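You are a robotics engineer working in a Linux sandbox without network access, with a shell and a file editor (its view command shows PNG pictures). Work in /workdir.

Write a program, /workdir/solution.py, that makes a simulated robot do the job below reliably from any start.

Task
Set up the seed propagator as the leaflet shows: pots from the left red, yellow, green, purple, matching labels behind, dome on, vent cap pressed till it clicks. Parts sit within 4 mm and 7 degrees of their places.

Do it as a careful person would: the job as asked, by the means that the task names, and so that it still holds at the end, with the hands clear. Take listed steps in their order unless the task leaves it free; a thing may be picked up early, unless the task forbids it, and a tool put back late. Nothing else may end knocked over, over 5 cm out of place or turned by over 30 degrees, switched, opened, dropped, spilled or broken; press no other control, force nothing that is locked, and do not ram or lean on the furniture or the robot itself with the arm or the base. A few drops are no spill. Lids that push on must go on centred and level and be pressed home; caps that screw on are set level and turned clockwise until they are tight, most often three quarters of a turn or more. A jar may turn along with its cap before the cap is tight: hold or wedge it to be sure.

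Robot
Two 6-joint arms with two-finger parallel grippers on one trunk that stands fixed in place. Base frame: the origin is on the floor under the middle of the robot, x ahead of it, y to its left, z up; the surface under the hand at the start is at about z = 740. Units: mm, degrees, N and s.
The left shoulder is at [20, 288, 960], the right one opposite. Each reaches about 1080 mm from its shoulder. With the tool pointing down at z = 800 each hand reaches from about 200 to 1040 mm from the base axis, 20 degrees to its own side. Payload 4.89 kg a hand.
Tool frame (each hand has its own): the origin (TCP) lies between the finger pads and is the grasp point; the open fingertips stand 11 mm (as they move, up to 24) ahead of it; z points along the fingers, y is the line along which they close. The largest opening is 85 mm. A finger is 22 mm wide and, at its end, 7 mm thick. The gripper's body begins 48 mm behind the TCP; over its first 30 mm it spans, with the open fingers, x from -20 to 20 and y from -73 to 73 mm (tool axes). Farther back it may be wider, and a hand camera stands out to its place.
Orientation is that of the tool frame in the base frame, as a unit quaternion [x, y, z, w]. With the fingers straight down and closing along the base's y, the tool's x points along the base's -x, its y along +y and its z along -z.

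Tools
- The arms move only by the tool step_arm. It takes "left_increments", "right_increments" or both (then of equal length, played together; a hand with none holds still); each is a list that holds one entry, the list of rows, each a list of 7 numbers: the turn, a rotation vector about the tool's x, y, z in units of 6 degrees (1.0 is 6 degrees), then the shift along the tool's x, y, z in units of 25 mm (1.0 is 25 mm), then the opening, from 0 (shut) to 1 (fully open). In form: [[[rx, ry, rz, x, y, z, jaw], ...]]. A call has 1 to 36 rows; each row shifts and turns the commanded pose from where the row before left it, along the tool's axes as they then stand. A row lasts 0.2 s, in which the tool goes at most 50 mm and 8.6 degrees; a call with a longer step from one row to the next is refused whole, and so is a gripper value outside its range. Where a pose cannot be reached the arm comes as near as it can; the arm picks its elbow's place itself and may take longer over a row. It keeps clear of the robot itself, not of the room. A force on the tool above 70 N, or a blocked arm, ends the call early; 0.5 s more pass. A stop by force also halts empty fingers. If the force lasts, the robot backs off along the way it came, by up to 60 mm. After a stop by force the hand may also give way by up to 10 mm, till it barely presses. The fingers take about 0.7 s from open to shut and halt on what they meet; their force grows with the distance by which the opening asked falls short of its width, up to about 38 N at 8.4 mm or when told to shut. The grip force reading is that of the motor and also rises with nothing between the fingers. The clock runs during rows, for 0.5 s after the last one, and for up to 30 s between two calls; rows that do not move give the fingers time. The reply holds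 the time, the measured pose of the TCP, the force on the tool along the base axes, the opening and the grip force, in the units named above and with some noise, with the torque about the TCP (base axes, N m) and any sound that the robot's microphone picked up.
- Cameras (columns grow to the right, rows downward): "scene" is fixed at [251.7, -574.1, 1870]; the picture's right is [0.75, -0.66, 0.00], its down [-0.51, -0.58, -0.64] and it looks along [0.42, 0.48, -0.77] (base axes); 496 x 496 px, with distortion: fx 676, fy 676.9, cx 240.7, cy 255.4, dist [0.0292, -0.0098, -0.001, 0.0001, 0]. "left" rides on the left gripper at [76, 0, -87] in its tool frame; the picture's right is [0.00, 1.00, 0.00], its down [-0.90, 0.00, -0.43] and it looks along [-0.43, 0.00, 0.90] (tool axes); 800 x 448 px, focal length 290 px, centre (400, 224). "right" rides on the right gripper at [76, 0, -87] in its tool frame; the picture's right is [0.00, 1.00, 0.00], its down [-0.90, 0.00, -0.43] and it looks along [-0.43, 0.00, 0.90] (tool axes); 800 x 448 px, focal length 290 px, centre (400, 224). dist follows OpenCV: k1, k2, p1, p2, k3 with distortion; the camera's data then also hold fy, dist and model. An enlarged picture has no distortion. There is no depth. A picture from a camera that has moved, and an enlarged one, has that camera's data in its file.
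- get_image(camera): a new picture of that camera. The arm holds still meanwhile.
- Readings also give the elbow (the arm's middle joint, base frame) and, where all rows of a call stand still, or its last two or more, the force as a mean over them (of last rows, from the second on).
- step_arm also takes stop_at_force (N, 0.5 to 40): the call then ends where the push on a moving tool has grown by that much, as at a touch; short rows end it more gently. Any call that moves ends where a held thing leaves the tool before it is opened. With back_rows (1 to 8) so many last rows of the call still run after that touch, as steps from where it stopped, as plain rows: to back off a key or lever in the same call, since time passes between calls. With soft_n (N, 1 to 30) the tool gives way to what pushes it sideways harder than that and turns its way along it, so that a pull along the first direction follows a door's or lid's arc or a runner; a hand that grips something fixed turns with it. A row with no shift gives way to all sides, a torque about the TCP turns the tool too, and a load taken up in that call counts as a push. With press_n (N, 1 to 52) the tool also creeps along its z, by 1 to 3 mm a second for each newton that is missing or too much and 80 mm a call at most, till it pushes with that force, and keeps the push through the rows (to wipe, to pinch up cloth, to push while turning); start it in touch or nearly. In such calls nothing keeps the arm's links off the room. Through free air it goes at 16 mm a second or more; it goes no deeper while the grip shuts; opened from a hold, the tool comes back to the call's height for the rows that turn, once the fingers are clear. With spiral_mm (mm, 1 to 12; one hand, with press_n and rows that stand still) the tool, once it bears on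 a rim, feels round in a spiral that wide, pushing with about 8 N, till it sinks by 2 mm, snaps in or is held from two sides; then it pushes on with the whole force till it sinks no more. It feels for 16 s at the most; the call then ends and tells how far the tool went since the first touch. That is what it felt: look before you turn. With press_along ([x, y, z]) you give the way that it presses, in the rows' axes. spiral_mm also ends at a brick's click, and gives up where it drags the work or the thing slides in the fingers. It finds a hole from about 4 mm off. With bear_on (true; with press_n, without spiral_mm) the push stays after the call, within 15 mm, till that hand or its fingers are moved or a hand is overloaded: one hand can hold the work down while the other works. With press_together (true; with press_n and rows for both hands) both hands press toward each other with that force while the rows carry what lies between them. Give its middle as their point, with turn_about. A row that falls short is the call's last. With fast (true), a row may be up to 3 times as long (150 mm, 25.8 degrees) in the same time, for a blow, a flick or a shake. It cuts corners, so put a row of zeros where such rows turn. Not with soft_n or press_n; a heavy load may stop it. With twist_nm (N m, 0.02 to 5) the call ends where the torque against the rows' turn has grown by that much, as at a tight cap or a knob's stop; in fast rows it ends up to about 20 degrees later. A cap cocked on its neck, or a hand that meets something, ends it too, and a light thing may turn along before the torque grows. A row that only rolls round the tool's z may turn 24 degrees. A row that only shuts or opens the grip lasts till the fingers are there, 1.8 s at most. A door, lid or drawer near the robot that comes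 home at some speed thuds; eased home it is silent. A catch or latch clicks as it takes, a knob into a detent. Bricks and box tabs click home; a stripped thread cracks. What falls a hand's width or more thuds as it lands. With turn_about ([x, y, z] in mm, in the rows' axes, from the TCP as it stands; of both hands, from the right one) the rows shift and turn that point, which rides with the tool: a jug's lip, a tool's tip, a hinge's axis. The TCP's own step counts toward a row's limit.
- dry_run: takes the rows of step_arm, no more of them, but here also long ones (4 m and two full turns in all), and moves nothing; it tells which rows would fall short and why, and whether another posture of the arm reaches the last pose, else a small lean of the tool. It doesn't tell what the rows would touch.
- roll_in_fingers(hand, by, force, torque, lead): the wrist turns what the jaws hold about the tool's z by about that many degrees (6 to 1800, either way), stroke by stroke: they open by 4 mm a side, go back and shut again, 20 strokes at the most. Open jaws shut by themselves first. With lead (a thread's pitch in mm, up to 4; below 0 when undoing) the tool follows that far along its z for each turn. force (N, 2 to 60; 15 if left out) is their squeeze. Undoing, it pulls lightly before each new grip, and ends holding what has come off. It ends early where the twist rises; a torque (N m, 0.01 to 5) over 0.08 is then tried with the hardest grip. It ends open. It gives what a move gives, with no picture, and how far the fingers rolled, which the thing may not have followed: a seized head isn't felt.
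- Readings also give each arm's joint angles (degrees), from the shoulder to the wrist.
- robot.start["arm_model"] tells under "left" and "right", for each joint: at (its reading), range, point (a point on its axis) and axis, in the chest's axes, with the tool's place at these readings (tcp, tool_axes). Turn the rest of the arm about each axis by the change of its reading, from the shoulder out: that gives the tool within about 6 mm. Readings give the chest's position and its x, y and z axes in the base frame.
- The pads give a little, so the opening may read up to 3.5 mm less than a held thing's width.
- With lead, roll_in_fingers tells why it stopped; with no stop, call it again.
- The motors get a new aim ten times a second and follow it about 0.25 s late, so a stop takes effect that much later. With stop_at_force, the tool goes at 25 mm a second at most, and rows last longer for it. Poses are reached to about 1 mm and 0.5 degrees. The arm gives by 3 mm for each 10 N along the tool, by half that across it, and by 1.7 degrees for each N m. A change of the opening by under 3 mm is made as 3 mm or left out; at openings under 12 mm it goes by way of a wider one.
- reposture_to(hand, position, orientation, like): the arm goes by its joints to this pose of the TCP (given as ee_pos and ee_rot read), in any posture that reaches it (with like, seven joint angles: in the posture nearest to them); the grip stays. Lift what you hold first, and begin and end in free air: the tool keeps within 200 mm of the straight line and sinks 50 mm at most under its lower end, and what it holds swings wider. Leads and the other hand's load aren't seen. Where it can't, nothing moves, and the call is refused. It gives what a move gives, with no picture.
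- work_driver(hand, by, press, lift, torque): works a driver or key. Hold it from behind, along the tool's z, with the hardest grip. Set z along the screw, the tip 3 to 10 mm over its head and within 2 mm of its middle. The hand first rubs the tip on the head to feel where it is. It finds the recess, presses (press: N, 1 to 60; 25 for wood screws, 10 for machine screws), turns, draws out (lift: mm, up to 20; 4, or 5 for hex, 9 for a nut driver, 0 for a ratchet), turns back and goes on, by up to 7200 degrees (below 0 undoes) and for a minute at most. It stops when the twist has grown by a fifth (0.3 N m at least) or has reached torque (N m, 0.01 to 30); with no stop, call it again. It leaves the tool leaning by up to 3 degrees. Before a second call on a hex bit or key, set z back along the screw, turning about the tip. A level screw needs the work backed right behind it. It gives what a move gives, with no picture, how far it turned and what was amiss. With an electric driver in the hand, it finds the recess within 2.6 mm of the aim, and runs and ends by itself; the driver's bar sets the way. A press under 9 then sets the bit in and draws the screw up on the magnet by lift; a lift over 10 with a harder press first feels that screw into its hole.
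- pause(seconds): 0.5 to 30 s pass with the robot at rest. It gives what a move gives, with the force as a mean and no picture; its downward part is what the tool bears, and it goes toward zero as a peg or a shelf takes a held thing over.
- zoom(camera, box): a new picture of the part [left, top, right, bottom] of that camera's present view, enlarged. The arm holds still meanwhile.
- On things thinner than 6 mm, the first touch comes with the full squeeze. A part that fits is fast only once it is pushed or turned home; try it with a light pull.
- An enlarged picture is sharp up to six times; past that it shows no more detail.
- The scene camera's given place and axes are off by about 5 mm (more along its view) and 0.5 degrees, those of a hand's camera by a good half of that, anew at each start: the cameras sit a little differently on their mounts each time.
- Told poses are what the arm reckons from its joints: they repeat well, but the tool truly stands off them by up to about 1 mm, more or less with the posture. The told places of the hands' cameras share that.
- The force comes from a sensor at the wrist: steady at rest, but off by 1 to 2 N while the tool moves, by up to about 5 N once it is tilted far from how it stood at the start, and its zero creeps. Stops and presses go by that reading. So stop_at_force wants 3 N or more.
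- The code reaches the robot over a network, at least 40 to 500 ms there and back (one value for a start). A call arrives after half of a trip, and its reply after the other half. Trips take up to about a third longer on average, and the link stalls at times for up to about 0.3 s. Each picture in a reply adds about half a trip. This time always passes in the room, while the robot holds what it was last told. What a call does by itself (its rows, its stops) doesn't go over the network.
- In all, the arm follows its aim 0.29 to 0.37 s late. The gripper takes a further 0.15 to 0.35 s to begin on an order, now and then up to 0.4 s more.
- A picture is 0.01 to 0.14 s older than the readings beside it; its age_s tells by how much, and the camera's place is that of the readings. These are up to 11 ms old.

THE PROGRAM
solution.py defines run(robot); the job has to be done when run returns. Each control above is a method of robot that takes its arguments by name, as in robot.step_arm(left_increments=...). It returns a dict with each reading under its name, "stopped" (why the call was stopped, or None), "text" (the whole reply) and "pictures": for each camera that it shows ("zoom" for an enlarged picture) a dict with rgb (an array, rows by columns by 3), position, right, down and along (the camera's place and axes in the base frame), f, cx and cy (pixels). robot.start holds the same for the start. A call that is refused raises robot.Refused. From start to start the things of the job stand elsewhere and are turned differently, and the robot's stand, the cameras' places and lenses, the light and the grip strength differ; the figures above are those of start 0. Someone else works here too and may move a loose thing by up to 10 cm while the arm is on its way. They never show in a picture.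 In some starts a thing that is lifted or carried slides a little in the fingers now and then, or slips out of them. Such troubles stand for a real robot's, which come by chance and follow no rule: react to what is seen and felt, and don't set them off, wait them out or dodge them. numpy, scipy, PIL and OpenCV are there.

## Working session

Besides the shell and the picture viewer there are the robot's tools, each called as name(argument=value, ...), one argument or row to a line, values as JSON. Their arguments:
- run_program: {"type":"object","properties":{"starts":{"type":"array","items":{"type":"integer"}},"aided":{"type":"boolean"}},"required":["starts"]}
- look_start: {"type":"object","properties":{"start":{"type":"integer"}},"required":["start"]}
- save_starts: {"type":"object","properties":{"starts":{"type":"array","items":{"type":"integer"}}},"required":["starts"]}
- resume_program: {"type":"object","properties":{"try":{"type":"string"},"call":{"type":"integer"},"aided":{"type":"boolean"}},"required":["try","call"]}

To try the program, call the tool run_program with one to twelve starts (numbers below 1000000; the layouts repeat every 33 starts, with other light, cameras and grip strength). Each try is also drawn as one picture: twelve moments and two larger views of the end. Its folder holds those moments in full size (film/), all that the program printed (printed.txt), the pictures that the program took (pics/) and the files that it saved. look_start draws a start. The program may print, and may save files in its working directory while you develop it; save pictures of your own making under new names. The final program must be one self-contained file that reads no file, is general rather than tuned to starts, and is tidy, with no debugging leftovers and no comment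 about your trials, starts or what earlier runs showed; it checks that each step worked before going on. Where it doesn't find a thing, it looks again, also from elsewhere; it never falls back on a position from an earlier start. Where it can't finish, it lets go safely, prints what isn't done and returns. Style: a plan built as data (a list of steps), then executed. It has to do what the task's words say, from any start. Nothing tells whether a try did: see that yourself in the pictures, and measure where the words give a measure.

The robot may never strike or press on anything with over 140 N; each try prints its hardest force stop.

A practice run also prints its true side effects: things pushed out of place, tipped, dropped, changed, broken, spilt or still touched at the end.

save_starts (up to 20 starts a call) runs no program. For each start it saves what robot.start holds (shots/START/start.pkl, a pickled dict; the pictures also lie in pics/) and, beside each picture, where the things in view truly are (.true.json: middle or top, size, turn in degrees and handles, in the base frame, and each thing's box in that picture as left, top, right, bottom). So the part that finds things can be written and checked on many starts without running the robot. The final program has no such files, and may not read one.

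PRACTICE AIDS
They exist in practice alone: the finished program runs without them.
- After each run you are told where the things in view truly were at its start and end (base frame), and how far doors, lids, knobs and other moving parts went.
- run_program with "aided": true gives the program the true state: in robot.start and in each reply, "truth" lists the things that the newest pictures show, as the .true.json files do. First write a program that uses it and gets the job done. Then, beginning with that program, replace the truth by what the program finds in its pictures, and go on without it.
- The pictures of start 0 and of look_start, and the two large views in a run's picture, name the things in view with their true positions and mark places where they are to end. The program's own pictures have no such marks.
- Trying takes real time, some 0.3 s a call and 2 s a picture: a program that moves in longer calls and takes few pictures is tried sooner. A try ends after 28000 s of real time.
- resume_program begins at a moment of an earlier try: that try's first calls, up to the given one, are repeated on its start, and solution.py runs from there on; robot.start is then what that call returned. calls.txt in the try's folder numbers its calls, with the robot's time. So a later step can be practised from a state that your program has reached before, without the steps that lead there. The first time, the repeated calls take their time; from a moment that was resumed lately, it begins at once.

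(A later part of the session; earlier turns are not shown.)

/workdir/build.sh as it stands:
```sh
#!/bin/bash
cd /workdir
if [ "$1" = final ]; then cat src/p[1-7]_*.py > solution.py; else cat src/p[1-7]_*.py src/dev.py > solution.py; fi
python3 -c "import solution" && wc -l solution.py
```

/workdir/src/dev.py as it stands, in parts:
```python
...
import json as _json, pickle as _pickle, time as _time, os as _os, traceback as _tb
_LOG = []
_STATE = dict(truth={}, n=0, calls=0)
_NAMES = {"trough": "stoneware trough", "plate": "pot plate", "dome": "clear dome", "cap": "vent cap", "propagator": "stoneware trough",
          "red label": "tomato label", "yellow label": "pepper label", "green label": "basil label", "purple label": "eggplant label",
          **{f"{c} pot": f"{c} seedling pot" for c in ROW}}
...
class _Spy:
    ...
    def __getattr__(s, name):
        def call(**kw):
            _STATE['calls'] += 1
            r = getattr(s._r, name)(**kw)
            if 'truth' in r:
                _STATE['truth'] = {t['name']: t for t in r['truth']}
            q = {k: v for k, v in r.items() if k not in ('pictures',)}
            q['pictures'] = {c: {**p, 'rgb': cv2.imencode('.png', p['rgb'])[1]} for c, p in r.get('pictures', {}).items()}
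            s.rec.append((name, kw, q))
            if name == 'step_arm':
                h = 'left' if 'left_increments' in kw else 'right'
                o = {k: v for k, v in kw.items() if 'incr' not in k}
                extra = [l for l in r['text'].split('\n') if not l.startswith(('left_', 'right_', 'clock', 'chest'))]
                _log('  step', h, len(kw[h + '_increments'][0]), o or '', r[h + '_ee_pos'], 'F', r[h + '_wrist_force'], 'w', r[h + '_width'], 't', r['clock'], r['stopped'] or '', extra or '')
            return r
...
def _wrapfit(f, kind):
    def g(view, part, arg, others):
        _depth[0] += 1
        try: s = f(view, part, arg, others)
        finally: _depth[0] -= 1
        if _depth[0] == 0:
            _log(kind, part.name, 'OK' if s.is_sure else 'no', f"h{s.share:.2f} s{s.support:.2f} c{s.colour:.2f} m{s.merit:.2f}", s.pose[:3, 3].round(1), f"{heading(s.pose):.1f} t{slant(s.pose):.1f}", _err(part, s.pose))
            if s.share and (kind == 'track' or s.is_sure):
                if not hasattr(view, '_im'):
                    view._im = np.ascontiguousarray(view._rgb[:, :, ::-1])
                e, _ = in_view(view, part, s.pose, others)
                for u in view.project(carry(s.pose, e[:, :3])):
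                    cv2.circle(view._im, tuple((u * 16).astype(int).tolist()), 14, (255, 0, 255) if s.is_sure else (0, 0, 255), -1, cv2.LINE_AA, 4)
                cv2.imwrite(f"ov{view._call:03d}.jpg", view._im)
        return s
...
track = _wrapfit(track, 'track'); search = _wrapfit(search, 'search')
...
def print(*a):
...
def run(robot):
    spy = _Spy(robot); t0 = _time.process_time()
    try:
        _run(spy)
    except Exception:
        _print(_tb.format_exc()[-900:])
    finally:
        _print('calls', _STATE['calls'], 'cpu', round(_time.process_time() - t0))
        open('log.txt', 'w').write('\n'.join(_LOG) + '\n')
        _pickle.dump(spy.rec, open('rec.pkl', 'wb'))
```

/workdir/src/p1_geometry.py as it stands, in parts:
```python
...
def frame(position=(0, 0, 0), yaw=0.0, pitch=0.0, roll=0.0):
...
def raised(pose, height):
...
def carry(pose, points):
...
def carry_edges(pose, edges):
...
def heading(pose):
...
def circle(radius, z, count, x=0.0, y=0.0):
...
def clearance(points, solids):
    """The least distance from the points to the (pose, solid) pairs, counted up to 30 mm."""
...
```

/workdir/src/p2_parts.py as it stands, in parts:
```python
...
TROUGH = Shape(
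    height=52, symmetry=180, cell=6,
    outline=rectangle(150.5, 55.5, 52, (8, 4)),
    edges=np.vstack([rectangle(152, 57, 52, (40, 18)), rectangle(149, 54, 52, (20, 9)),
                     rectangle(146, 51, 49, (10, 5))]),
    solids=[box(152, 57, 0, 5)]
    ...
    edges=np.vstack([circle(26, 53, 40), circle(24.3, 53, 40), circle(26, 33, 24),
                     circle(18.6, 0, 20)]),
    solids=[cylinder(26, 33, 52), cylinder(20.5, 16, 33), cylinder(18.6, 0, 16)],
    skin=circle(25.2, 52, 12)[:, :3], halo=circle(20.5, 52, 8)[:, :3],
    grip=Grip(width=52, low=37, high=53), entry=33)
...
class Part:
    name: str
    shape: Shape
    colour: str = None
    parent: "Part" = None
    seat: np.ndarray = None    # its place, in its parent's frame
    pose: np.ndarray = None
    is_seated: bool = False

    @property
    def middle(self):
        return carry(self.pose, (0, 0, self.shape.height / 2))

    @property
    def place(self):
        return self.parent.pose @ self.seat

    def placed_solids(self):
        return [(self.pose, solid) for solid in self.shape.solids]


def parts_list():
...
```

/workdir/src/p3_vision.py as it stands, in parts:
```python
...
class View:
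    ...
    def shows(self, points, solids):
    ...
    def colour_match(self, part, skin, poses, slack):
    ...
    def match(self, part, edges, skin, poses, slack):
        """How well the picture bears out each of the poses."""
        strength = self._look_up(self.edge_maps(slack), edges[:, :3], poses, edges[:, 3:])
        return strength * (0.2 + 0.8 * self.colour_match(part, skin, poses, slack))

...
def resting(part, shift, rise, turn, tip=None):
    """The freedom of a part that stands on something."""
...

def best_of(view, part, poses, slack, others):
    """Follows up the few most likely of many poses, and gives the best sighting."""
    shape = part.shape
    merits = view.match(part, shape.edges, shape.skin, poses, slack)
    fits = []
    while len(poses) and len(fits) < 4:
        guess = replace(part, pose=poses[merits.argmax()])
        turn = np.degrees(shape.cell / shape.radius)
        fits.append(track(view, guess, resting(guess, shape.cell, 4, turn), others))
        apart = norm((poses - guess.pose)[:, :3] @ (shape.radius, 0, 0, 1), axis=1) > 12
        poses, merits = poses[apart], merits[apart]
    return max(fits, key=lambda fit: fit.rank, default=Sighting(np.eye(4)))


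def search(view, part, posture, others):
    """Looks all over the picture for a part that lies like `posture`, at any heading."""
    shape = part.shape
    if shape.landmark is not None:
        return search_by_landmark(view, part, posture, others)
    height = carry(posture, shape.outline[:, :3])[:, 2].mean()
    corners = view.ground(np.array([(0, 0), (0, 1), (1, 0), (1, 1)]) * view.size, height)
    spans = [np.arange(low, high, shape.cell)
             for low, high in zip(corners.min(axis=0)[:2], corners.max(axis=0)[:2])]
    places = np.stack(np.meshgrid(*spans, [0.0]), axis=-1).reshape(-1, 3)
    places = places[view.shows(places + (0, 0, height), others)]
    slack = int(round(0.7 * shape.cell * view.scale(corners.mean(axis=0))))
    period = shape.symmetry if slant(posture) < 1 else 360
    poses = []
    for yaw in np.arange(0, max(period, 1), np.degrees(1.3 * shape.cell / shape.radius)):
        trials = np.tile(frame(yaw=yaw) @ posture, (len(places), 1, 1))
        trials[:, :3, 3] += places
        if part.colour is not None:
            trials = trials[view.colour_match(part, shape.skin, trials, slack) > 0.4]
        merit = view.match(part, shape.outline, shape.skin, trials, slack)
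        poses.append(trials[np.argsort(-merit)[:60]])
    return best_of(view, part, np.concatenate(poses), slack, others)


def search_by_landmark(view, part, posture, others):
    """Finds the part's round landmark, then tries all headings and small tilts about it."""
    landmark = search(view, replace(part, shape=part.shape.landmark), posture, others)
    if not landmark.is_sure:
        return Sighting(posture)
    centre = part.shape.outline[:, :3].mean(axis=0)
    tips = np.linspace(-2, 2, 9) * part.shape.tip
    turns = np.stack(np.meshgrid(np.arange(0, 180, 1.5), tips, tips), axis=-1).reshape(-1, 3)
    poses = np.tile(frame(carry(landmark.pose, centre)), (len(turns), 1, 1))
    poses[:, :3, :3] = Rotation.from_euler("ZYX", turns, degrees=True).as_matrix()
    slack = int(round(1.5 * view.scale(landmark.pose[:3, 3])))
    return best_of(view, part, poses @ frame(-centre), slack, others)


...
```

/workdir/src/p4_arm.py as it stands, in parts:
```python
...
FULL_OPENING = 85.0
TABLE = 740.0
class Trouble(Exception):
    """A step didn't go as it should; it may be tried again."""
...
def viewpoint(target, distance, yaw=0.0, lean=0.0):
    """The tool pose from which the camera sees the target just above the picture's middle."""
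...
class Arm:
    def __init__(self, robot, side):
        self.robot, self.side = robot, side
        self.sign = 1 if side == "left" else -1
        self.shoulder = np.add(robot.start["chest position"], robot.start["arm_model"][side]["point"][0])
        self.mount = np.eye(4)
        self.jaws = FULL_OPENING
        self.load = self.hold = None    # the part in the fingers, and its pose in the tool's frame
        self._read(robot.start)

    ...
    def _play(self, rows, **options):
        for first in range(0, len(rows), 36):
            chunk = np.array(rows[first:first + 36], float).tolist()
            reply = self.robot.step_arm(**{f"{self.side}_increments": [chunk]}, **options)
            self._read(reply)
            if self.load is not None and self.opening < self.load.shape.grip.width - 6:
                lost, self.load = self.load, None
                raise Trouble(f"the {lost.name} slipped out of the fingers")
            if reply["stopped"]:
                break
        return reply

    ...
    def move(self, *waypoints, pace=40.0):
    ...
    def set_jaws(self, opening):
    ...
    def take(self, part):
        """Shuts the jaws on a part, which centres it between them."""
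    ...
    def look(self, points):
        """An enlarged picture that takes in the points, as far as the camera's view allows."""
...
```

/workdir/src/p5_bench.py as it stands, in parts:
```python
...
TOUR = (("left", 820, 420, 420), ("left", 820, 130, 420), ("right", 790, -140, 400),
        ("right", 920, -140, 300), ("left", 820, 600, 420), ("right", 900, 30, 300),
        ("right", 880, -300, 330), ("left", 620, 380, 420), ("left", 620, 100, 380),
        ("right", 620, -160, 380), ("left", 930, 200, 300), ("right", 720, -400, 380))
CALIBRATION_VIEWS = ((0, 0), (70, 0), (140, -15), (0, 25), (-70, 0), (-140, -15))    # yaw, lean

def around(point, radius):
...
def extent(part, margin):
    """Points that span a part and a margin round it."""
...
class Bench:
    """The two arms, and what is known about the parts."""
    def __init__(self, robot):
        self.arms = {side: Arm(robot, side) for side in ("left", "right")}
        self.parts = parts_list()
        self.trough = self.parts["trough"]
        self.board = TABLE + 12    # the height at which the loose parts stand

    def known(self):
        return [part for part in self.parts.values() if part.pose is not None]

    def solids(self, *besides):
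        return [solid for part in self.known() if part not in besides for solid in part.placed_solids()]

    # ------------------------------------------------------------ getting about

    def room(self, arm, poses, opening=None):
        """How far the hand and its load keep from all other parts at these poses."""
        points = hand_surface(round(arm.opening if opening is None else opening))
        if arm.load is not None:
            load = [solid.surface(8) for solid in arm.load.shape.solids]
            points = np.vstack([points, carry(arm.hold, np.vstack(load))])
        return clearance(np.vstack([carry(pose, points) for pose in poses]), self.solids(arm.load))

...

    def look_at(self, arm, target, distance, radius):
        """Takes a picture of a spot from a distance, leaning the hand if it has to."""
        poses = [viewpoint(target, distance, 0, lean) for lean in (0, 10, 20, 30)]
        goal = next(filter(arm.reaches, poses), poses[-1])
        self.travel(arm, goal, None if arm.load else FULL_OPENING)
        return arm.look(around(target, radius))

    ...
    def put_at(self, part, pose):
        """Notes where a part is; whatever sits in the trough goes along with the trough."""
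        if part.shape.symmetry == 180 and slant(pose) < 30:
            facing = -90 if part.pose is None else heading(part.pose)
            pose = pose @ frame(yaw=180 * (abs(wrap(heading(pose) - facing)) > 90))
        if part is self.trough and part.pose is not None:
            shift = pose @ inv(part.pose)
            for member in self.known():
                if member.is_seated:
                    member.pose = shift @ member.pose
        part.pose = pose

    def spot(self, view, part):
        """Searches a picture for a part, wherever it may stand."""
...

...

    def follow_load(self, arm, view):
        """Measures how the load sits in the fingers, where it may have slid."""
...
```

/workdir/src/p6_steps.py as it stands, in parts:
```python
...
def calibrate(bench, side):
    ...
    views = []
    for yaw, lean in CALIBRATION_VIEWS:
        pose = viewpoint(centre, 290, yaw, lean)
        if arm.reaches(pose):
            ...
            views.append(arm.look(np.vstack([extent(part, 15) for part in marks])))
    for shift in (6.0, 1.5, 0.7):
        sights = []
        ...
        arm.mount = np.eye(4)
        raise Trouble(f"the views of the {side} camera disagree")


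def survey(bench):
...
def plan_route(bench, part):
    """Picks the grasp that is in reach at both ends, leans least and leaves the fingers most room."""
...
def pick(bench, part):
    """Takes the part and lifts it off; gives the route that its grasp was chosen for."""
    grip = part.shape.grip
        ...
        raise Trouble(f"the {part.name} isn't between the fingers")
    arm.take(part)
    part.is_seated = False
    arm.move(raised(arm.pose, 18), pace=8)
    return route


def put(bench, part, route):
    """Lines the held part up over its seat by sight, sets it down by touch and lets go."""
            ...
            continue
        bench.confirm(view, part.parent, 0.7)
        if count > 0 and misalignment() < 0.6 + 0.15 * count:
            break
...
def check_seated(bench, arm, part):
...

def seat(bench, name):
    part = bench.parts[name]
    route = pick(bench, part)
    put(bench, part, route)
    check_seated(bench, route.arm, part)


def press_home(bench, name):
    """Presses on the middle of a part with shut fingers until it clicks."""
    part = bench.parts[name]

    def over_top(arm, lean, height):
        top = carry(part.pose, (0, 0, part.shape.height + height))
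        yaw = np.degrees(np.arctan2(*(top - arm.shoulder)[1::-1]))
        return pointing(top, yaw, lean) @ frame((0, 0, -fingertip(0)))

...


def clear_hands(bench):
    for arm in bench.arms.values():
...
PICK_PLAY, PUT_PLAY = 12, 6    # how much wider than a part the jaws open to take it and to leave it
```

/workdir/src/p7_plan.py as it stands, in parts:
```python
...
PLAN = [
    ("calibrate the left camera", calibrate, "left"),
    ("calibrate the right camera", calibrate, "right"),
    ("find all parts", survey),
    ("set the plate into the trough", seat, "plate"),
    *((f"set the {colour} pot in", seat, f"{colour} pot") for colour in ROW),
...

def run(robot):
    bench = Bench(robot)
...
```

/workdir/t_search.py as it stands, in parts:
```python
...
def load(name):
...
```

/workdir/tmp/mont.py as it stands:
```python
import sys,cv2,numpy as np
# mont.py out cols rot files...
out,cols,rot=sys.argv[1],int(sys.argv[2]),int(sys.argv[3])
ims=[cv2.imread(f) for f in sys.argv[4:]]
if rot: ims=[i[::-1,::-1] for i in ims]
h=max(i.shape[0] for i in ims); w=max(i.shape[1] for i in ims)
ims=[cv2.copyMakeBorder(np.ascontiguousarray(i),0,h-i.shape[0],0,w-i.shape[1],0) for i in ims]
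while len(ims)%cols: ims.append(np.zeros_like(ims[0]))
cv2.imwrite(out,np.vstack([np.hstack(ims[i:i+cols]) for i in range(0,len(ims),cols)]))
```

View /workdir/tmp/a.png

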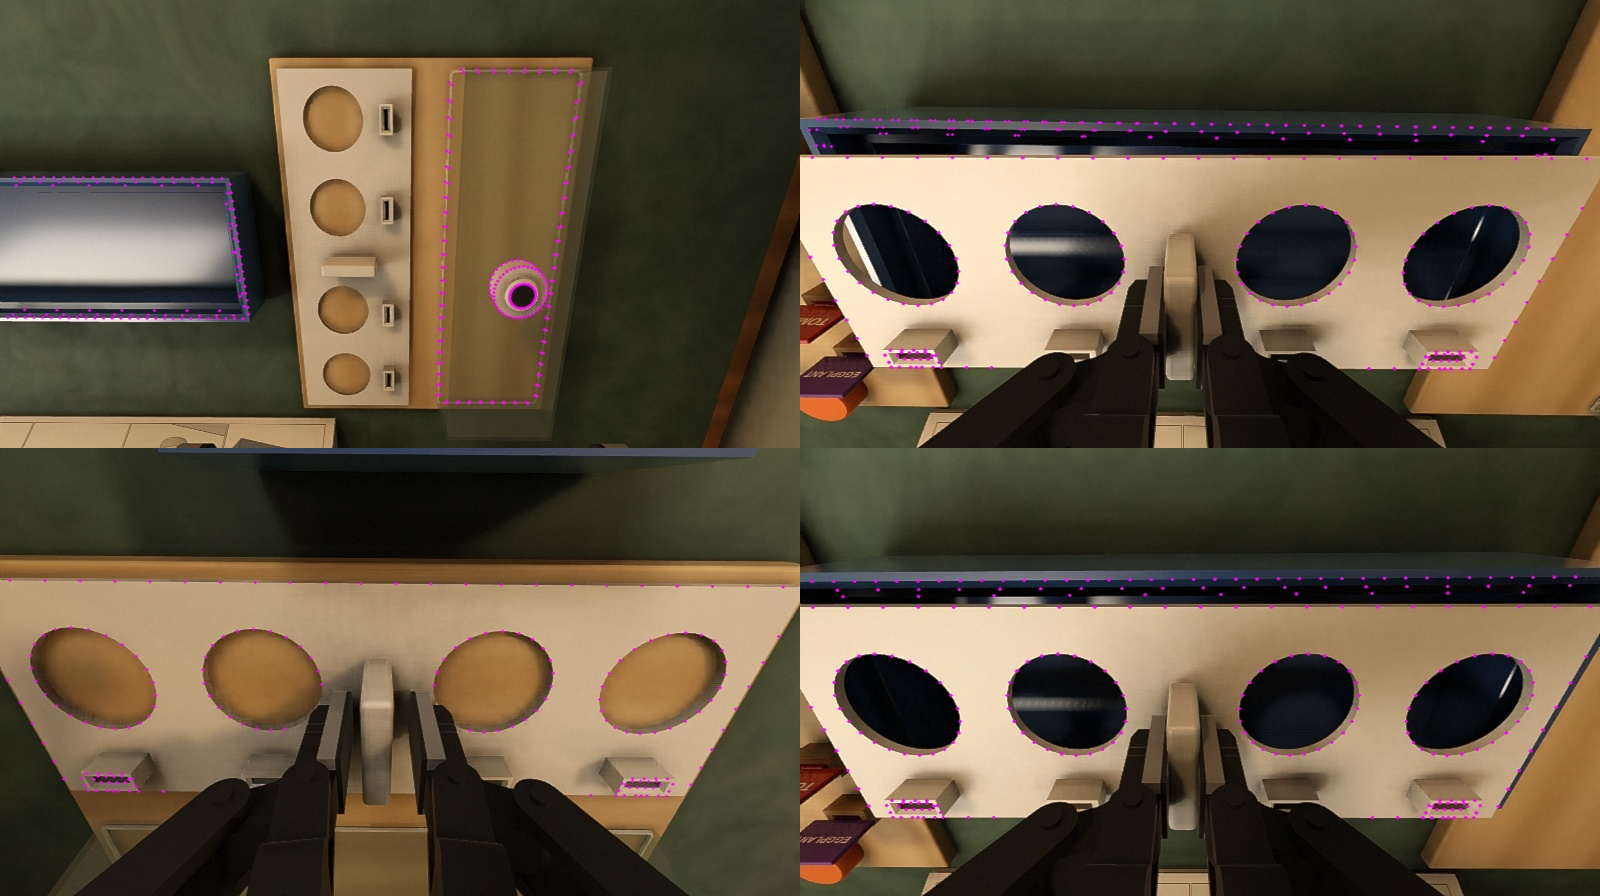

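```bash
cd /workdir && cat > ed.py <<'EOF'
def sub(f, *pairs):
    p='/workdir/src/'+f; s=open(p).read()
    for a,b in zip(pairs[::2],pairs[1::2]):
        assert s.count(a)==1,(f,s.count(a),a)
        s=s.replace(a,b)
    open(p,'w').write(s)
def between(f,a,b,new):
    p='/workdir/src/'+f; s=open(p).read()
    i=s.index(a); j=s.index(b,i) if b else len(s)
    open(p,'w').write(s[:i]+new+s[j:])
EOF
python3 - <<'EOF'
from ed import *
sub('p3_vision.py',
'def best_of(view, part, poses, slack, others):','def best_of(view, part, poses, slack, rise, others):',
'resting(guess, shape.cell, 4, turn)','resting(guess, shape.cell, rise, turn)',
'''def search(view, part, posture, others):
    """Looks all over the picture for a part that lies like `posture`, at any heading."""''','''def search(view, part, posture, others, rise):
    """Looks all over the picture for a part that lies like `posture`, give or take `rise`."""''',
'return search_by_landmark(view, part, posture, others)','return search_by_landmark(view, part, posture, others, rise + 2)',
'np.concatenate(poses), slack, others)','np.concatenate(poses), slack, rise, others)',
'def search_by_landmark(view, part, posture, others):','def search_by_landmark(view, part, posture, others, rise):',
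'shape=part.shape.landmark), posture, others)','shape=part.shape.landmark), posture, others, rise)',
'poses @ frame(-centre), slack, others)','poses @ frame(-centre), slack, rise, others)')
sub('p4_arm.py','        self.mount = np.eye(4)\n','        self.mount, self.is_calibrated = np.eye(4), False\n')
between('p5_bench.py','    def spot(','    def follow_load(','''    def spot(self, arm, view, part):
        """Searches a picture for a part, on the table or on a board."""
        if part is self.trough:
            others, levels = self.solids(*(m for m in self.known() if m.is_seated)), (TABLE,)
        else:
            others, levels = self.solids(part), (TABLE + BOARD, TABLE)
        rise = 1.0 if arm.is_calibrated else 6.0
        sighting = max((search(view, part, frame((0, 0, level)), others, rise) for level in levels),
                       key=lambda sighting: sighting.rank)
        is_found = (sighting.is_sure and sighting.share > 0.55
                    and clearance(carry(sighting.pose, part.shape.edges[:, :3]), others) > -8)
        if is_found:
            self.put_at(part, sighting.pose)
        return is_found

    def find(self, parts, arms, enough=None):
        """Looks the table over until the parts, or enough of them, are found."""
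        missing = list(parts)
        for side, x, y, distance in TOUR:
            arm = self.arms[side]
            if arm in arms and missing and not (enough and enough(missing)):
                view = self.look_at(arm, np.array([x, y, TABLE + 30]), distance, 0.45 * distance)
                missing = [part for part in missing if not self.spot(arm, view, part)]
        return missing

    def confirm(self, view, part, shift=4.0):
        """Measures a part anew, close to where it was last seen."""
        sighting = track(view, part, resting(part, shift, min(shift, 2), 2), self.solids(part))
        if sighting.is_sure:
            self.put_at(part, sighting.pose)
        return sighting.is_sure

    def find_again(self, arm, part):
        """Looks for a part that isn't where it was: round its last place first, then all over."""
        for distance in (380, 260):
            view = self.look_at(arm, part.middle, distance, 0.5 * distance)
            if self.spot(arm, view, part):
                return
        if self.find([part], [arm] if arm.load else self.arms.values()):
            raise Trouble(f"the {part.name} is nowhere to be seen")

    def measure_trough(self, arm):
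        """Measures the trough from where all of it shows."""
        view = self.look_at(arm, carry(self.trough.pose, (0, 0, TROUGH.height)), 260, 0, extent(self.trough, 20))
        if not self.spot(arm, view, self.trough):
            self.find_again(arm, self.trough)

    def follow_trough(self, view):
        """Checks that the trough is still there, and measures it anew by all that sits in it."""
        members = [part for part in self.known() if part.is_seated]
        edges = np.vstack([carry_edges(inv(self.trough.pose) @ m.pose, m.shape.edges) for m in members])
        group = Part("propagator", replace(TROUGH, edges=edges, solids=[], skin=None), pose=self.trough.pose)
        sighting = track(view, group, resting(group, 2, 1, 0.5, 0.1), self.solids())
        if sighting.is_sure and len(members) > 1:
            self.put_at(self.trough, sighting.pose)
        return sighting.is_sure

''')
sub('p5_bench.py',"        self.board = TABLE + 12    # the height at which the loose parts stand\n","",
"CALIBRATION_VIEWS = ((0, 0), (70, 0), (140, -15), (0, 25), (-70, 0), (-140, -15))    # yaw, lean",
"""# The hand's yaw and lean, and how far it stands to the side.
CALIBRATION_VIEWS = ((0, 0, 90), (0, 0, -90), (70, 0, 0), (140, -15, 0), (0, 25, 0), (-70, 0, 0), (-140, -15, 0))
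BOARD = 12.0    # the thickness of the boards on which the parts are laid out""",
"def look_at(self, arm, target, distance, radius):","def look_at(self, arm, target, distance, radius, points=None):",
"arm.look(around(target, radius))","arm.look(around(target, radius) if points is None else points)")
sub('p6_steps.py',"""    for yaw, lean in CALIBRATION_VIEWS:
        pose = viewpoint(centre, 290, yaw, lean)""","""    for yaw, lean, aside in CALIBRATION_VIEWS:
        pose = viewpoint(centre, 290, yaw, lean) @ frame((0, aside, 0))""",
"for shift in (6.0, 1.5, 0.7):","for shift in (6.0, 1.0):",
"""        raise Trouble(f"the views of the {side} camera disagree")
""","""        raise Trouble(f"the views of the {side} camera disagree")
    arm.is_calibrated = True
""",
"        bench.confirm(view, part.parent, 0.7)\n","        if part.parent is not bench.trough:\n            bench.confirm(view, part.parent, 0.7)\n",
"""    part = bench.parts[name]
    route = pick(bench, part)""","""    part = bench.parts[name]
    if part.parent is bench.trough:
        bench.measure_trough(plan_route(bench, part).arm)
    route = pick(bench, part)""")
sub('dev.py',"def g(view, part, arg, others):","def g(view, part, arg, others, *more):","f(view, part, arg, others)\n","f(view, part, arg, others, *more)\n",
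"if not l.startswith(('left_', 'right_', 'clock', 'chest'))]","if not l.startswith(('left_', 'right_', 'clock', 'chest', 'stopped', 'left joints', 'right joints'))]",
"r['stopped'] or ''","(r['stopped'] or '').replace('the force on the tool changed by as much as was asked; the commanded pose now lies on the row', 'TOUCH').split('TOUCH')[0] + ('TOUCH' if 'as was asked' in (r['stopped'] or '') else '')")
EOF
./build.sh
```

```text
1244 solution.py
```

run_program(
  starts=[31],
  aided=true,
)

```text
start 31: the program ran to its end; ended at 224 s after 98 calls; force stops 0; side effects: none; picture: runs/008_start31/film.png
truly, at the start (base frame, mm): stoneware trough middle [802.0, 140.0, 766.0], turned -90.0 degrees; pot plate middle [817.0, 376.0, 769.0], turned 0.0 degrees; clear dome middle [817.0, 504.0, 798.0], turned 0.0 degrees; red seedling pot middle [792.0, -163.0, 778.0], turned -90.0 degrees; tomato label middle [857.0, -77.0, 773.0], turned -90.0 degrees; yellow seedling pot middle [705.0, -77.0, 778.0], turned -90.0 degrees; pepper label middle [899.0, -163.0, 773.0], turned -90.0 degrees; green seedling pot middle [792.0, -77.0, 778.0], turned -90.0 degrees; basil label middle [857.0, -163.0, 773.0], turned -90.0 degrees; purple seedling pot middle [705.0, -163.0, 778.0], turned -90.0 degrees; eggplant label middle [899.0, -77.0, 773.0], turned -90.0 degrees; vent cap middle [945.0, -120.0, 760.0], turned -90.0 degrees; seedling board middle [817.0, -120.0, 753.0], turned -90.0 degrees
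truly, at the end (base frame, mm): stoneware trough middle [802.0, 140.0, 766.0], turned -90.0 degrees; pot plate middle [802.0, 140.0, 795.0], turned -90.0 degrees; clear dome middle [817.0, 504.0, 798.0], turned 0.0 degrees; red seedling pot middle [793.0, 251.0, 775.0], turned -109.0 degrees; tomato label middle [857.0, -77.0, 773.0], turned -90.0 degrees; yellow seedling pot middle [705.0, -77.0, 778.0], turned -90.0 degrees; pepper label middle [899.0, -163.0, 773.0], turned -90.0 degrees; green seedling pot middle [792.0, -77.0, 778.0], turned -90.0 degrees; basil label middle [857.0, -163.0, 773.0], turned -90.0 degrees; purple seedling pot middle [705.0, -163.0, 778.0], turned -90.0 degrees; eggplant label middle [899.0, -77.0, 773.0], turned -90.0 degrees; vent cap middle [945.0, -120.0, 760.0], turned -90.0 degrees; seedling board middle [817.0, -120.0, 753.0], turned -90.0 degrees
[56] gap plate -0.9
[59] seat plate [ 0.2  0.2 37.4] 0.2
[74] gap red pot 0.1
[77] seat red pot [-110.4   -9.3  -29. ] 0.1
[98] Not done: set the yellow pot in the yellow pot doesn't stay put
calls 98 cpu 62
```

```bash
cd /workdir && cat > lg.sh <<'EOF'
#!/bin/bash
# lg.sh run from to [nosteps]
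awk -v a=$2 -v b=$3 '{n=substr($1,2,length($1)-2)+0; if(n>=a&&n<=b)print}' /workdir/runs/$1/log.txt | { if [ -n "$4" ]; then grep -v "  step"; else cat; fi; } | uniq | sed 's/  */ /g' | cut -c1-190
EOF
chmod +x lg.sh; grep mount runs/008_start31/log.txt | cut -c1-250; ./lg.sh 008_start31 60 86
```

```text
[17] mount [-0.38 -2.17  7.65] [ 0.   -0.09 -0.08] misfit 0.26 7 [('plate', 'ERR [-0.9 -1.1 -0.3] -0.0 tilt 0.1/0')]
[17] mount [-0.38 -2.15  7.66] [ 0.   -0.09 -0.08] misfit 0.27 7 [('plate', 'ERR [-0.9 -1.1 -0.4] -0.0 tilt 0.1/0')]
[34] mount [1.32 1.05 2.91] [-0.2   0.61 -0.03] misfit 0.49 25 [('red pot', 'ERR [ 1.7 -0.1  0.7] 0.0 tilt 0.3/0'), ('yellow pot', 'ERR [ 1.8 -0.1  0.9] 0.0 tilt 0.2/0'), ('green pot', 'ERR [ 1.8 -0.2  0.9] 0.0 tilt 0.1/0'), ('purple pot', 'ERR [ 1.6
[34] mount [1.3  1.03 2.94] [-0.2   0.62 -0.03] misfit 0.38 26 [('red pot', 'ERR [ 1.8 -0.3  0.9] 0.0 tilt 0.2/0'), ('yellow pot', 'ERR [ 1.8 -0.1  0.9] 0.0 tilt 0.3/0'), ('green pot', 'ERR [ 1.8 -0.2  0.9] 0.0 tilt 0.2/0'), ('purple pot', 'ERR [ 1.7
[60] step left 10 [792.2, -161.5, 848.0] F [1.4, 0.4, -0.3] w 64.0 t 149.0 
[61] track red pot OK h0.81 s0.93 c0.58 m0.53 [ 791. -163.8 752. ] 0.0 t0.2 ERR [-1.1 -0.8 0.5] 0.0 tilt 0.2/0
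[62] step left 1 [789.9, -163.3, 834.3] F [0.6, 1.5, 0.2] w 64.0 t 150.5 
[63] step left 8 {'stop_at_force': 6.0} [788.6, -162.4, 811.2] F [0.3, 0.4, -0.1] w 64.0 t 152.9 
[64] track red pot OK h0.72 s0.93 c0.58 m0.52 [ 791.5 -164. 751.8] 0.0 t0.2 ERR [-0.6 -0.9 0.3] 0.0 tilt 0.2/0
[65] step left 1 [788.5, -162.3, 811.0] F [0.6, 0.4, 0.1] w 52.1 t 154.8 
[66] step left 6 [788.6, -162.5, 828.3] F [0.3, 0.5, -0.9] w 52.1 t 156.8 
[67] step left 6 [788.5, -162.4, 884.9] F [0.1, -0.3, -0.8] w 52.1 t 159.1 
[68] step left 18 [790.1, 252.9, 865.8] F [0.4, 0.6, -0.3] w 52.1 t 163.5 
[69] track red pot OK h0.61 s0.88 c0.58 m0.51 [791.3 250.1 806.3] -20.6 t0.4 ERR [-0.8 -1.1 -0.2] 0.0 tilt 0.4/0
[69] track red pot no h0.75 s0.32 c0.66 m0.32 [788.4 255.9 798.4] -20.3 t11.0 ERR [-0.9 0.6 -8.6] 0.0 tilt 11.0/0
[69] track propagator OK h0.32 s0.90 c1.00 m0.78 [800.7 139.1 740.1] -90.0 t0.2 ERR [-1.2 -0.9 0.1] -0.0 tilt 0.2/0
[69] track plate OK h0.22 s0.98 c1.00 m0.84 [801. 139.2 777.7] -90.1 t0.2 ERR [-1.1 -0.8 -0.3] -0.1 tilt 0.2/0
[70] step left 5 [789.6, 253.0, 847.1] F [0.3, 0.6, -0.7] w 52.1 t 166.1 
[71] track red pot OK h0.60 s0.86 c0.57 m0.50 [790.8 249.7 787.4] -20.1 t0.1 ERR [-1.2 -1.2 -0.1] 0.0 tilt 0.1/0
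[71] track red pot OK h0.60 s0.88 c0.57 m0.50 [790.8 249.7 787.4] -20.1 t0.1 ERR [-1.2 -1.3 -0.1] 0.0 tilt 0.1/0
[71] track propagator OK h0.24 s0.97 c1.00 m0.76 [800.8 139.1 740. ] -90.0 t0.2 ERR [-1.1 -0.9 -0.1] -0.0 tilt 0.2/0
[71] track plate OK h0.14 s0.97 c1.00 m0.81 [801.1 139.3 777.7] -90.0 t0.2 ERR [-0.9 -0.6 -0.3] -0.0 tilt 0.2/0
[72] step left 1 [789.8, 254.0, 846.6] F [0.9, 1.2, -1.5] w 52.1 t 167.8 
[73] track red pot OK h0.60 s0.89 c0.57 m0.49 [791.6 250.3 787.6] -20.1 t0.6 ERR [-0.6 -1.5 0.1] 0.0 tilt 0.6/0
[73] track red pot OK h0.60 s0.89 c0.57 m0.49 [791.6 250.3 787.6] -20.1 t0.5 ERR [-0.6 -1.5 0.1] 0.0 tilt 0.5/0
[73] track propagator OK h0.23 s0.96 c1.00 m0.75 [800.8 138.9 740.2] -90.0 t0.2 ERR [-1.1 -1. 0.2] -0.0 tilt 0.2/0
[73] track plate OK h0.14 s0.97 c1.00 m0.81 [801.1 139.2 778. ] -90.0 t0.1 ERR [-1. -0.8 0. ] -0.0 tilt 0.1/0
[74] step left 21 {'stop_at_force': 6.0} [790.5, 253.1, 808.0] F [0.5, 0.5, 2.2] w 52.1 t 173.6 
[74] PRINT gap red pot 0.1
[75] step left 1 [790.2, 253.2, 806.4] F [0.5, 1.1, 0.2] w 58.1 t 175.0 
[76] step left 8 [790.3, 253.1, 847.3] F [0.9, 1.4, -0.8] w 58.1 t 177.4 
[77] track propagator OK h0.23 s1.00 c1.00 m0.82 [800.8 139. 740.1] -90.1 t0.2 ERR [-1.1 -1. 0.1] -0.1 tilt 0.2/0
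[77] track red pot OK h0.72 s0.98 c0.56 m0.54 [791.9 249.7 748.7] -19.6 t0.2 ERR [-1.1 -1.3 0.2] 0.0 tilt 0.2/0
[77] PRINT seat red pot [-110.4 -9.3 -29. ] 0.1
[77] route yellow pot left lean 0 yaw -30 turn 80
[78] step left 1 [790.1, 253.0, 855.4] F [0.6, 0.5, -0.4] w 58.1 t 181.2 
[79] step left 12 [705.1, -76.9, 846.8] F [0.2, 0.3, 1.2] w 64.0 t 184.4 
[80] track yellow pot no h0.78 s0.43 c0.61 m0.36 [705.4 -78. 748.5] -0.0 t0.3 ERR [ 0.3 -1.2 -3. ] 0.0 tilt 0.3/0
[81] step left 8 [681.2, -76.3, 1057.4] F [0.9, 0.6, -0.1] w 85.1 t 187.7 
[82] search yellow pot OK h0.73 s0.80 c0.65 m0.39 [704.1 -77.9 751.8] -0.0 t0.0 ERR [-0.9 -0.9 0.3] 0.0 tilt 0.0/0
[82] search yellow pot OK h0.73 s0.60 c0.92 m0.66 [706.6 -77.8 740. ] -0.0 t0.0 ERR [ 1.6 -0.8 -11.5] 0.0 tilt 0.0/0
[82] route yellow pot left lean 0 yaw -30 turn 80
[83] step left 8 [706.8, -77.1, 834.6] F [0.5, 0.5, 0.2] w 64.0 t 193.7 
[84] track yellow pot no h0.79 s0.27 c0.80 m0.28 [708.6 -80.6 739.9] -0.0 t0.0 ERR [ 3.6 -3.6 -11.6] 0.0 tilt 0.0/0
[85] step left 8 [680.2, -77.9, 1045.2] F [-0.3, -0.6, -0.4] w 85.1 t 196.8 
[86] search yellow pot OK h0.74 s0.83 c0.67 m0.41 [704.1 -77.6 751.9] 0.0 t0.0 ERR [-0.9 -0.6 0.4] 0.0 tilt 0.0/0
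[86] search yellow pot OK h0.74 s0.61 c0.95 m0.68 [706.8 -77.3 740.1] -0.0 t0.0 ERR [ 1.8 -0.3 -11.4] 0.0 tilt 0.0/0
[86] route yellow pot left lean 0 yaw -30 turn 80
```

```bash
cd /workdir && R=runs/008_start31; python3 tmp/mont.py tmp/a.png 2 0 $R/ov061.jpg $R/ov073.jpg $R/ov080.jpg $R/ov082.jpg
```

```text
(no output)
```

View /workdir/tmp/a.png

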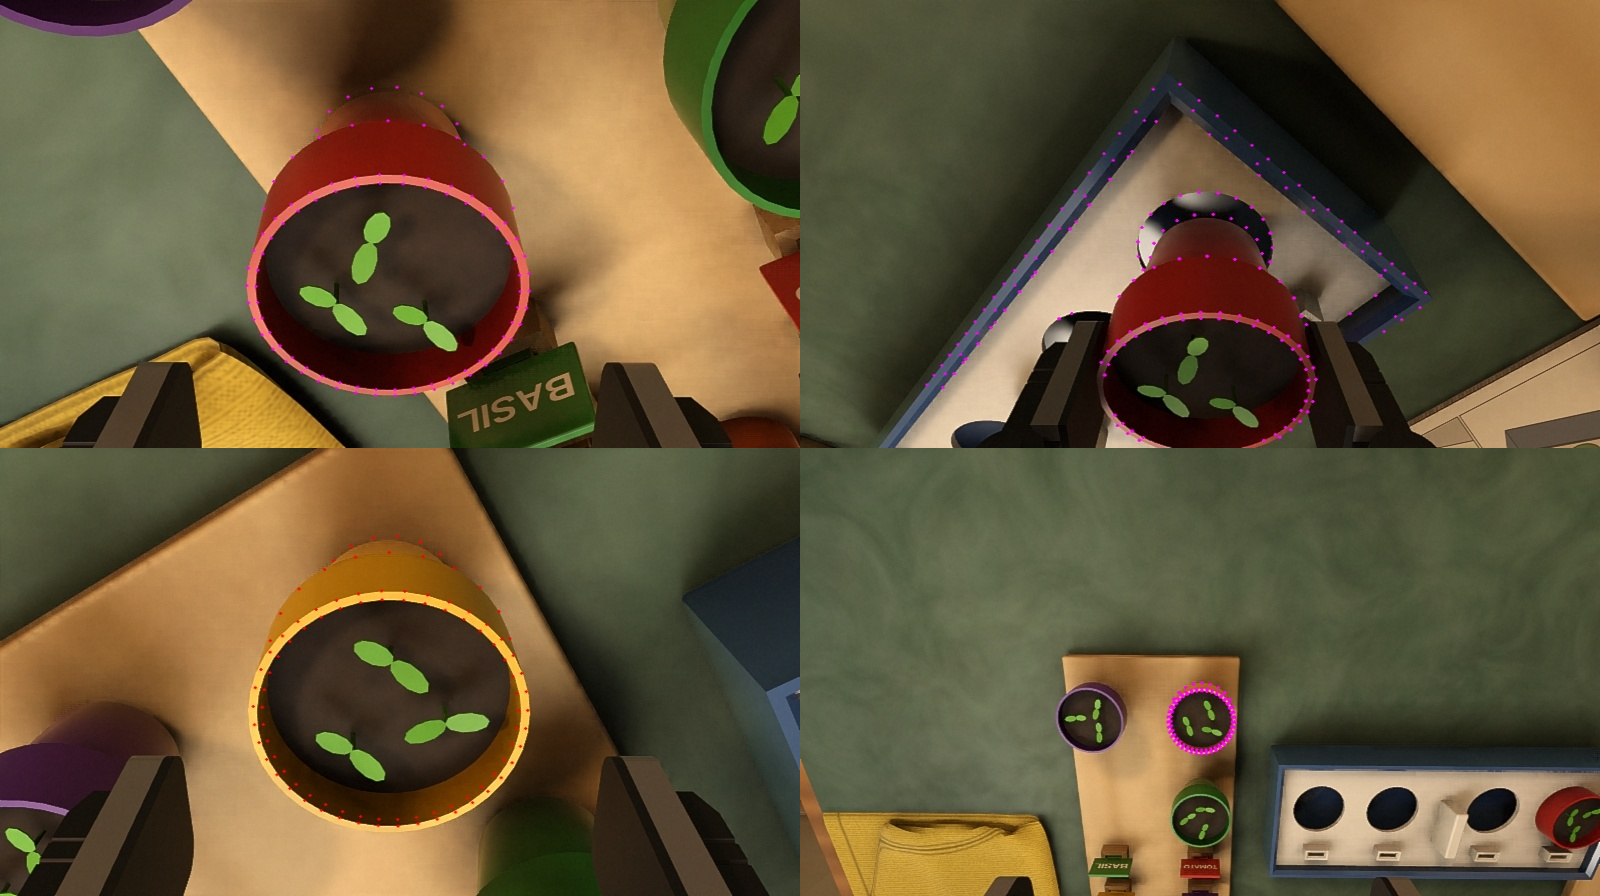

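```bash
cd /workdir && python3 - <<'EOF'
from ed import *
sub('p2_parts.py',"    skin=circle(25.2, 52, 12)[:, :3], halo=circle(20.5, 52, 8)[:, :3],","    skin=circle(25.2, 52, 12)[:, :3],","circle(18.6, 0, 20)]","circle(18, 0, 20)]")
sub('p3_vision.py',"strength * (0.2 + 0.8 * self.colour_match(part, skin, poses, slack))","strength * np.clip(self.colour_match(part, skin, poses, slack) / 0.65, 0.2, 1)")
sub('dev.py',"            if s.share and (kind","""            _FITS.append(dict(call=view._call, kind=kind, name=part.name, pose=part.pose, arg=(arg.pivot, arg.spread) if kind == 'track' else arg, more=more,
                              others=[(p, tuple(vars(o).values())) for p, o in others], blinds=[(p, tuple(vars(o).values())) for p, o in view.blinds],
                              mount=inv(view.told) @ view.camera, got=s.pose, sure=s.is_sure, truth=_STATE['truth'].get(_NAMES.get(part.name)),
                              edges=part.shape.edges if part.name == 'propagator' else None))
            if s.share and (kind""","_LOG = []","_LOG = []; _FITS = []",
"        _pickle.dump(spy.rec, open('rec.pkl', 'wb'))","        _pickle.dump((spy.rec, _FITS), open('rec.pkl', 'wb'))")
EOF
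./build.sh
```

```text
1248 solution.py
```

run_program(
  starts=[31],
  aided=true,
)

```text
start 31: the program ran to its end; ended at 274 s after 121 calls; force stops 0; side effects: none; picture: runs/009_start31/film.png
truly, at the start (base frame, mm): stoneware trough middle [802.0, 140.0, 766.0], turned -90.0 degrees; pot plate middle [817.0, 376.0, 769.0], turned 0.0 degrees; clear dome middle [817.0, 504.0, 798.0], turned 0.0 degrees; red seedling pot middle [792.0, -163.0, 778.0], turned -90.0 degrees; tomato label middle [857.0, -77.0, 773.0], turned -90.0 degrees; yellow seedling pot middle [705.0, -77.0, 778.0], turned -90.0 degrees; pepper label middle [899.0, -163.0, 773.0], turned -90.0 degrees; green seedling pot middle [792.0, -77.0, 778.0], turned -90.0 degrees; basil label middle [857.0, -163.0, 773.0], turned -90.0 degrees; purple seedling pot middle [705.0, -163.0, 778.0], turned -90.0 degrees; eggplant label middle [899.0, -77.0, 773.0], turned -90.0 degrees; vent cap middle [945.0, -120.0, 760.0], turned -90.0 degrees; seedling board middle [817.0, -120.0, 753.0], turned -90.0 degrees
truly, at the end (base frame, mm): stoneware trough middle [802.0, 140.0, 766.0], turned -90.0 degrees; pot plate middle [801.0, 140.0, 795.0], turned -90.0 degrees; clear dome middle [817.0, 504.0, 798.0], turned 0.0 degrees; red seedling pot middle [791.0, 250.0, 775.0], turned -62.0 degrees; tomato label middle [857.0, -77.0, 773.0], turned -90.0 degrees; yellow seedling pot middle [792.0, 184.0, 775.0], turned -100.0 degrees; pepper label middle [899.0, -163.0, 773.0], turned -90.0 degrees; green seedling pot middle [792.0, 95.0, 775.0], turned -70.0 degrees; basil label middle [857.0, -163.0, 773.0], turned -90.0 degrees; purple seedling pot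 middle [705.0, -163.0, 778.0], turned -91.0 degrees; eggplant label middle [899.0, -77.0, 773.0], turned -90.0 degrees; vent cap middle [945.0, -120.0, 760.0], turned -90.0 degrees; seedling board middle [817.0, -120.0, 753.0], turned -90.0 degrees; yellow t-shirt middle [987.0, -335.0, 746.0], its own corners (two of the hem, then the upper outer ends) [[821.0, -459.0, 742.0], [1153.0, -459.0, 742.0], [1055.0, -356.0, 745.0], [918.0, -351.0, 745.0]], the middle of its top edge [987.0, -435.0, 746.0], 51% lying open
[54] gap plate -0.4
[57] seat plate [ 0.1 -0.  38. ] 0.1
[75] gap red pot -0.2
[78] seat red pot [-110.2  -11.1  -29.1] 0.1
[92] gap yellow pot 0.5
[95] seat yellow pot [-44.3  -9.7 -28.5] 0.2
[109] gap green pot 0.4
[112] seat green pot [ 44.8  -9.7 -28.8] 0.2
[121] Not done: set the purple pot in the purple pot slipped out of the fingers
calls 121 cpu 54
```

```bash
cd /workdir && ./lg.sh 009_start31 112 121; python3 - <<'EOF'
import pickle
rec,f=pickle.load(open('/workdir/runs/009_start31/rec.pkl','rb'))
print(rec[-1][2]['text'])
EOF
```

```text
[112] track propagator OK h0.19 s0.98 c1.00 m0.78 [803.3 139.9 740.3] -90.1 t0.1 ERR [ 1.3 -0. 0.3] -0.1 tilt 0.1/0
[112] track green pot OK h0.73 s0.99 c1.00 m0.81 [793.3 95. 749.4] 19.6 t0.3 ERR [ 1.1 -0. 0.9] 0.0 tilt 0.3/0
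[112] PRINT seat green pot [ 44.8 -9.7 -28.8] 0.2
[112] route purple pot right lean 0 yaw 10 turn 130
[113] step right 1 [792.8, 95.1, 852.0] F [-0.1, 0.6, -0.2] w 58.1 t 260.2 
[114] step right 11 [706.6, -163.5, 847.2] F [0.1, 0.4, 0.4] w 64.0 t 263.2 
[115] track purple pot OK h0.73 s1.00 c0.78 m0.83 [ 706.8 -163.2 752.8] -0.0 t0.2 ERR [ 1.7 -0.2 1.3] 0.0 tilt 0.2/0
[116] step right 1 [706.5, -163.2, 833.3] F [0.0, -0.2, 0.3] w 64.0 t 264.8 
[117] step right 8 {'stop_at_force': 6.0} [706.8, -163.1, 809.5] F [0.3, 0.3, 0.2] w 64.0 t 267.2 
[118] track purple pot OK h0.73 s1.00 c0.75 m0.81 [ 706.9 -163.3 752.7] -0.0 t0.2 ERR [ 1.8 -0.2 1.2] 0.0 tilt 0.2/0
[119] step right 1 [706.9, -163.1, 809.6] F [0.3, 0.3, 0.3] w 51.2 t 270.1 
[120] step right 6 [706.5, -163.1, 827.7] F [-0.2, 0.1, -0.8] w 51.2 t 272.1 
[121] step right 5 [706.6, -163.1, 858.2] F [-0.4, 0.4, 0.0] w 42.9 t 273.9 stopped in row 5 (right hand): the held thing left the tool; the commanded pose is now the measured one 
[121] PRINT Not done: set the purple pot in the purple pot slipped out of the fingers
clock: 273.9
left_ee_pos: [479.9, 398.3, 1051.4]
left_ee_rot: [0.001, 1.0, 0.003, 0.001]
left_wrist_force: [0.7, 0.2, 0.0]
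left_ft_torque: [0.01, 0.12, 0.0]
left_width: 85.1
left_gripper_force: 0.0
left_joint angles: [-15.4, -11.5, 0.0, 113.8, 102.4, 90.3, -15.6]
left_elbow: [-20.0, 391.1, 1377.0]
right_ee_pos: [706.6, -163.1, 858.2]
right_ee_rot: [-0.087, 0.996, 0.0, 0.004]
right_wrist_force: [-0.4, 0.4, 0.0]
right_ft_torque: [-0.04, -0.04, -0.03]
right_width: 42.9
right_gripper_force: 0.0
right_joint angles: [10.6, 35.6, 0.0, 86.1, 122.1, 90.0, 0.6]
right_elbow: [301.9, -368.0, 1305.1]
right joints allow a turn about the tool's z of: [170.0, -170.0]
chest position: [0.1, 0.0, 959.9]
chest axes: [[1.0, 0.0, 0.0], [0.0, 1.0, 0.0], [0.0, 0.0, 1.0]]
stopped in row 5 (right hand): the held thing left the tool; the commanded pose is now the measured one
```

```bash
cd /workdir && python3 - <<'EOF'
from ed import *
sub('p2_parts.py',"    is_seated: bool = False\n","    is_seated: bool = False\n    is_astray: bool = False    # it has left the pose that is noted for it\n")
sub('p4_arm.py','''            if self.load is not None and self.opening < self.load.shape.grip.width - 6:
                lost, self.load = self.load, None
''','''            if self.load is not None and (self.opening < self.load.shape.grip.width - 6
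                                          or "left the tool" in (reply["stopped"] or "")):
                lost, self.load = self.load, None
                lost.is_astray = True
''')
sub('p5_bench.py',"        part.pose = pose\n\n","        part.pose, part.is_astray = pose, False\n\n",
"view = self.look_at(arm, part.middle, distance, 0.5 * distance)","view = self.look_at(arm, np.r_[part.middle[:2], TABLE + 30], distance, 0.5 * distance)",
"    # ------------------------------------------------------------ getting about\n","""    def nearest_arm(self, part):
        return min(self.arms.values(), key=lambda arm: norm(arm.shoulder - part.middle))

    # ------------------------------------------------------------ getting about
""",
"        self.trough = self.parts[\"trough\"]\n","        self.trough = self.parts[\"trough\"]\n        self.route = None    # how the part that is in hand is being moved\n")
between('p6_steps.py','def seat(','def press_home(','''def seat(bench, name):
    part = bench.parts[name]
    if bench.route is None or bench.route.arm.load is not part:
        if part.is_astray:
            bench.find_again(bench.nearest_arm(part), part)
        if part.parent is bench.trough:
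            bench.measure_trough(plan_route(bench, part).arm)
        bench.route = None
        pick(bench, part)
    put(bench, part, bench.route)
    check_seated(bench, bench.route.arm, part)


''')
sub('p6_steps.py','''    arm.take(part)
    part.is_seated = False
    arm.move(raised(arm.pose, 18), pace=8)
    return route
''','''    arm.take(part)
    bench.route, part.is_seated = route, False
    arm.move(raised(arm.pose, 18), pace=8)
''','"""Takes the part and lifts it off; gives the route that its grasp was chosen for."""','"""Takes the part and lifts it off."""',
'''def clear_hands(bench):''','''def back_off(bench):
    """Frees the hands from whatever they touch, and keeps what they hold."""
    for arm in bench.arms.values():
        if arm.load is None and arm.jaws < arm.opening + PUT_PLAY < FULL_OPENING:
            arm.set_jaws(arm.opening + PUT_PLAY)
        if bench.room(arm, [arm.pose]) < 15:
            arm.move(raised(arm.pose, 20 if arm.load else 40), pace=8)


def clear_hands(bench):''')
between('p7_plan.py','def run(',None,'''ATTEMPTS = 6


def carry_out(bench, title, action, *arguments):
    """Tries a step until it has worked; tells whether it has."""
    for attempt in range(ATTEMPTS):
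        try:
            if attempt:
                back_off(bench)
            action(bench, *arguments)
            return True
        except (Trouble, bench.refusal) as trouble:
            print(f"Trying to {title}: {trouble}.")
    return False


def run(robot):
    bench = Bench(robot)
    for index, step in enumerate(PLAN):
        if not carry_out(bench, *step):
            print("Not done:", "; ".join(title for title, *_ in PLAN[index:]))
            return
''')
sub('p5_bench.py',"        self.parts = parts_list()\n","        self.refusal = robot.Refused\n        self.parts = parts_list()\n")
EOF
./build.sh
```

```text
1282 solution.py
```

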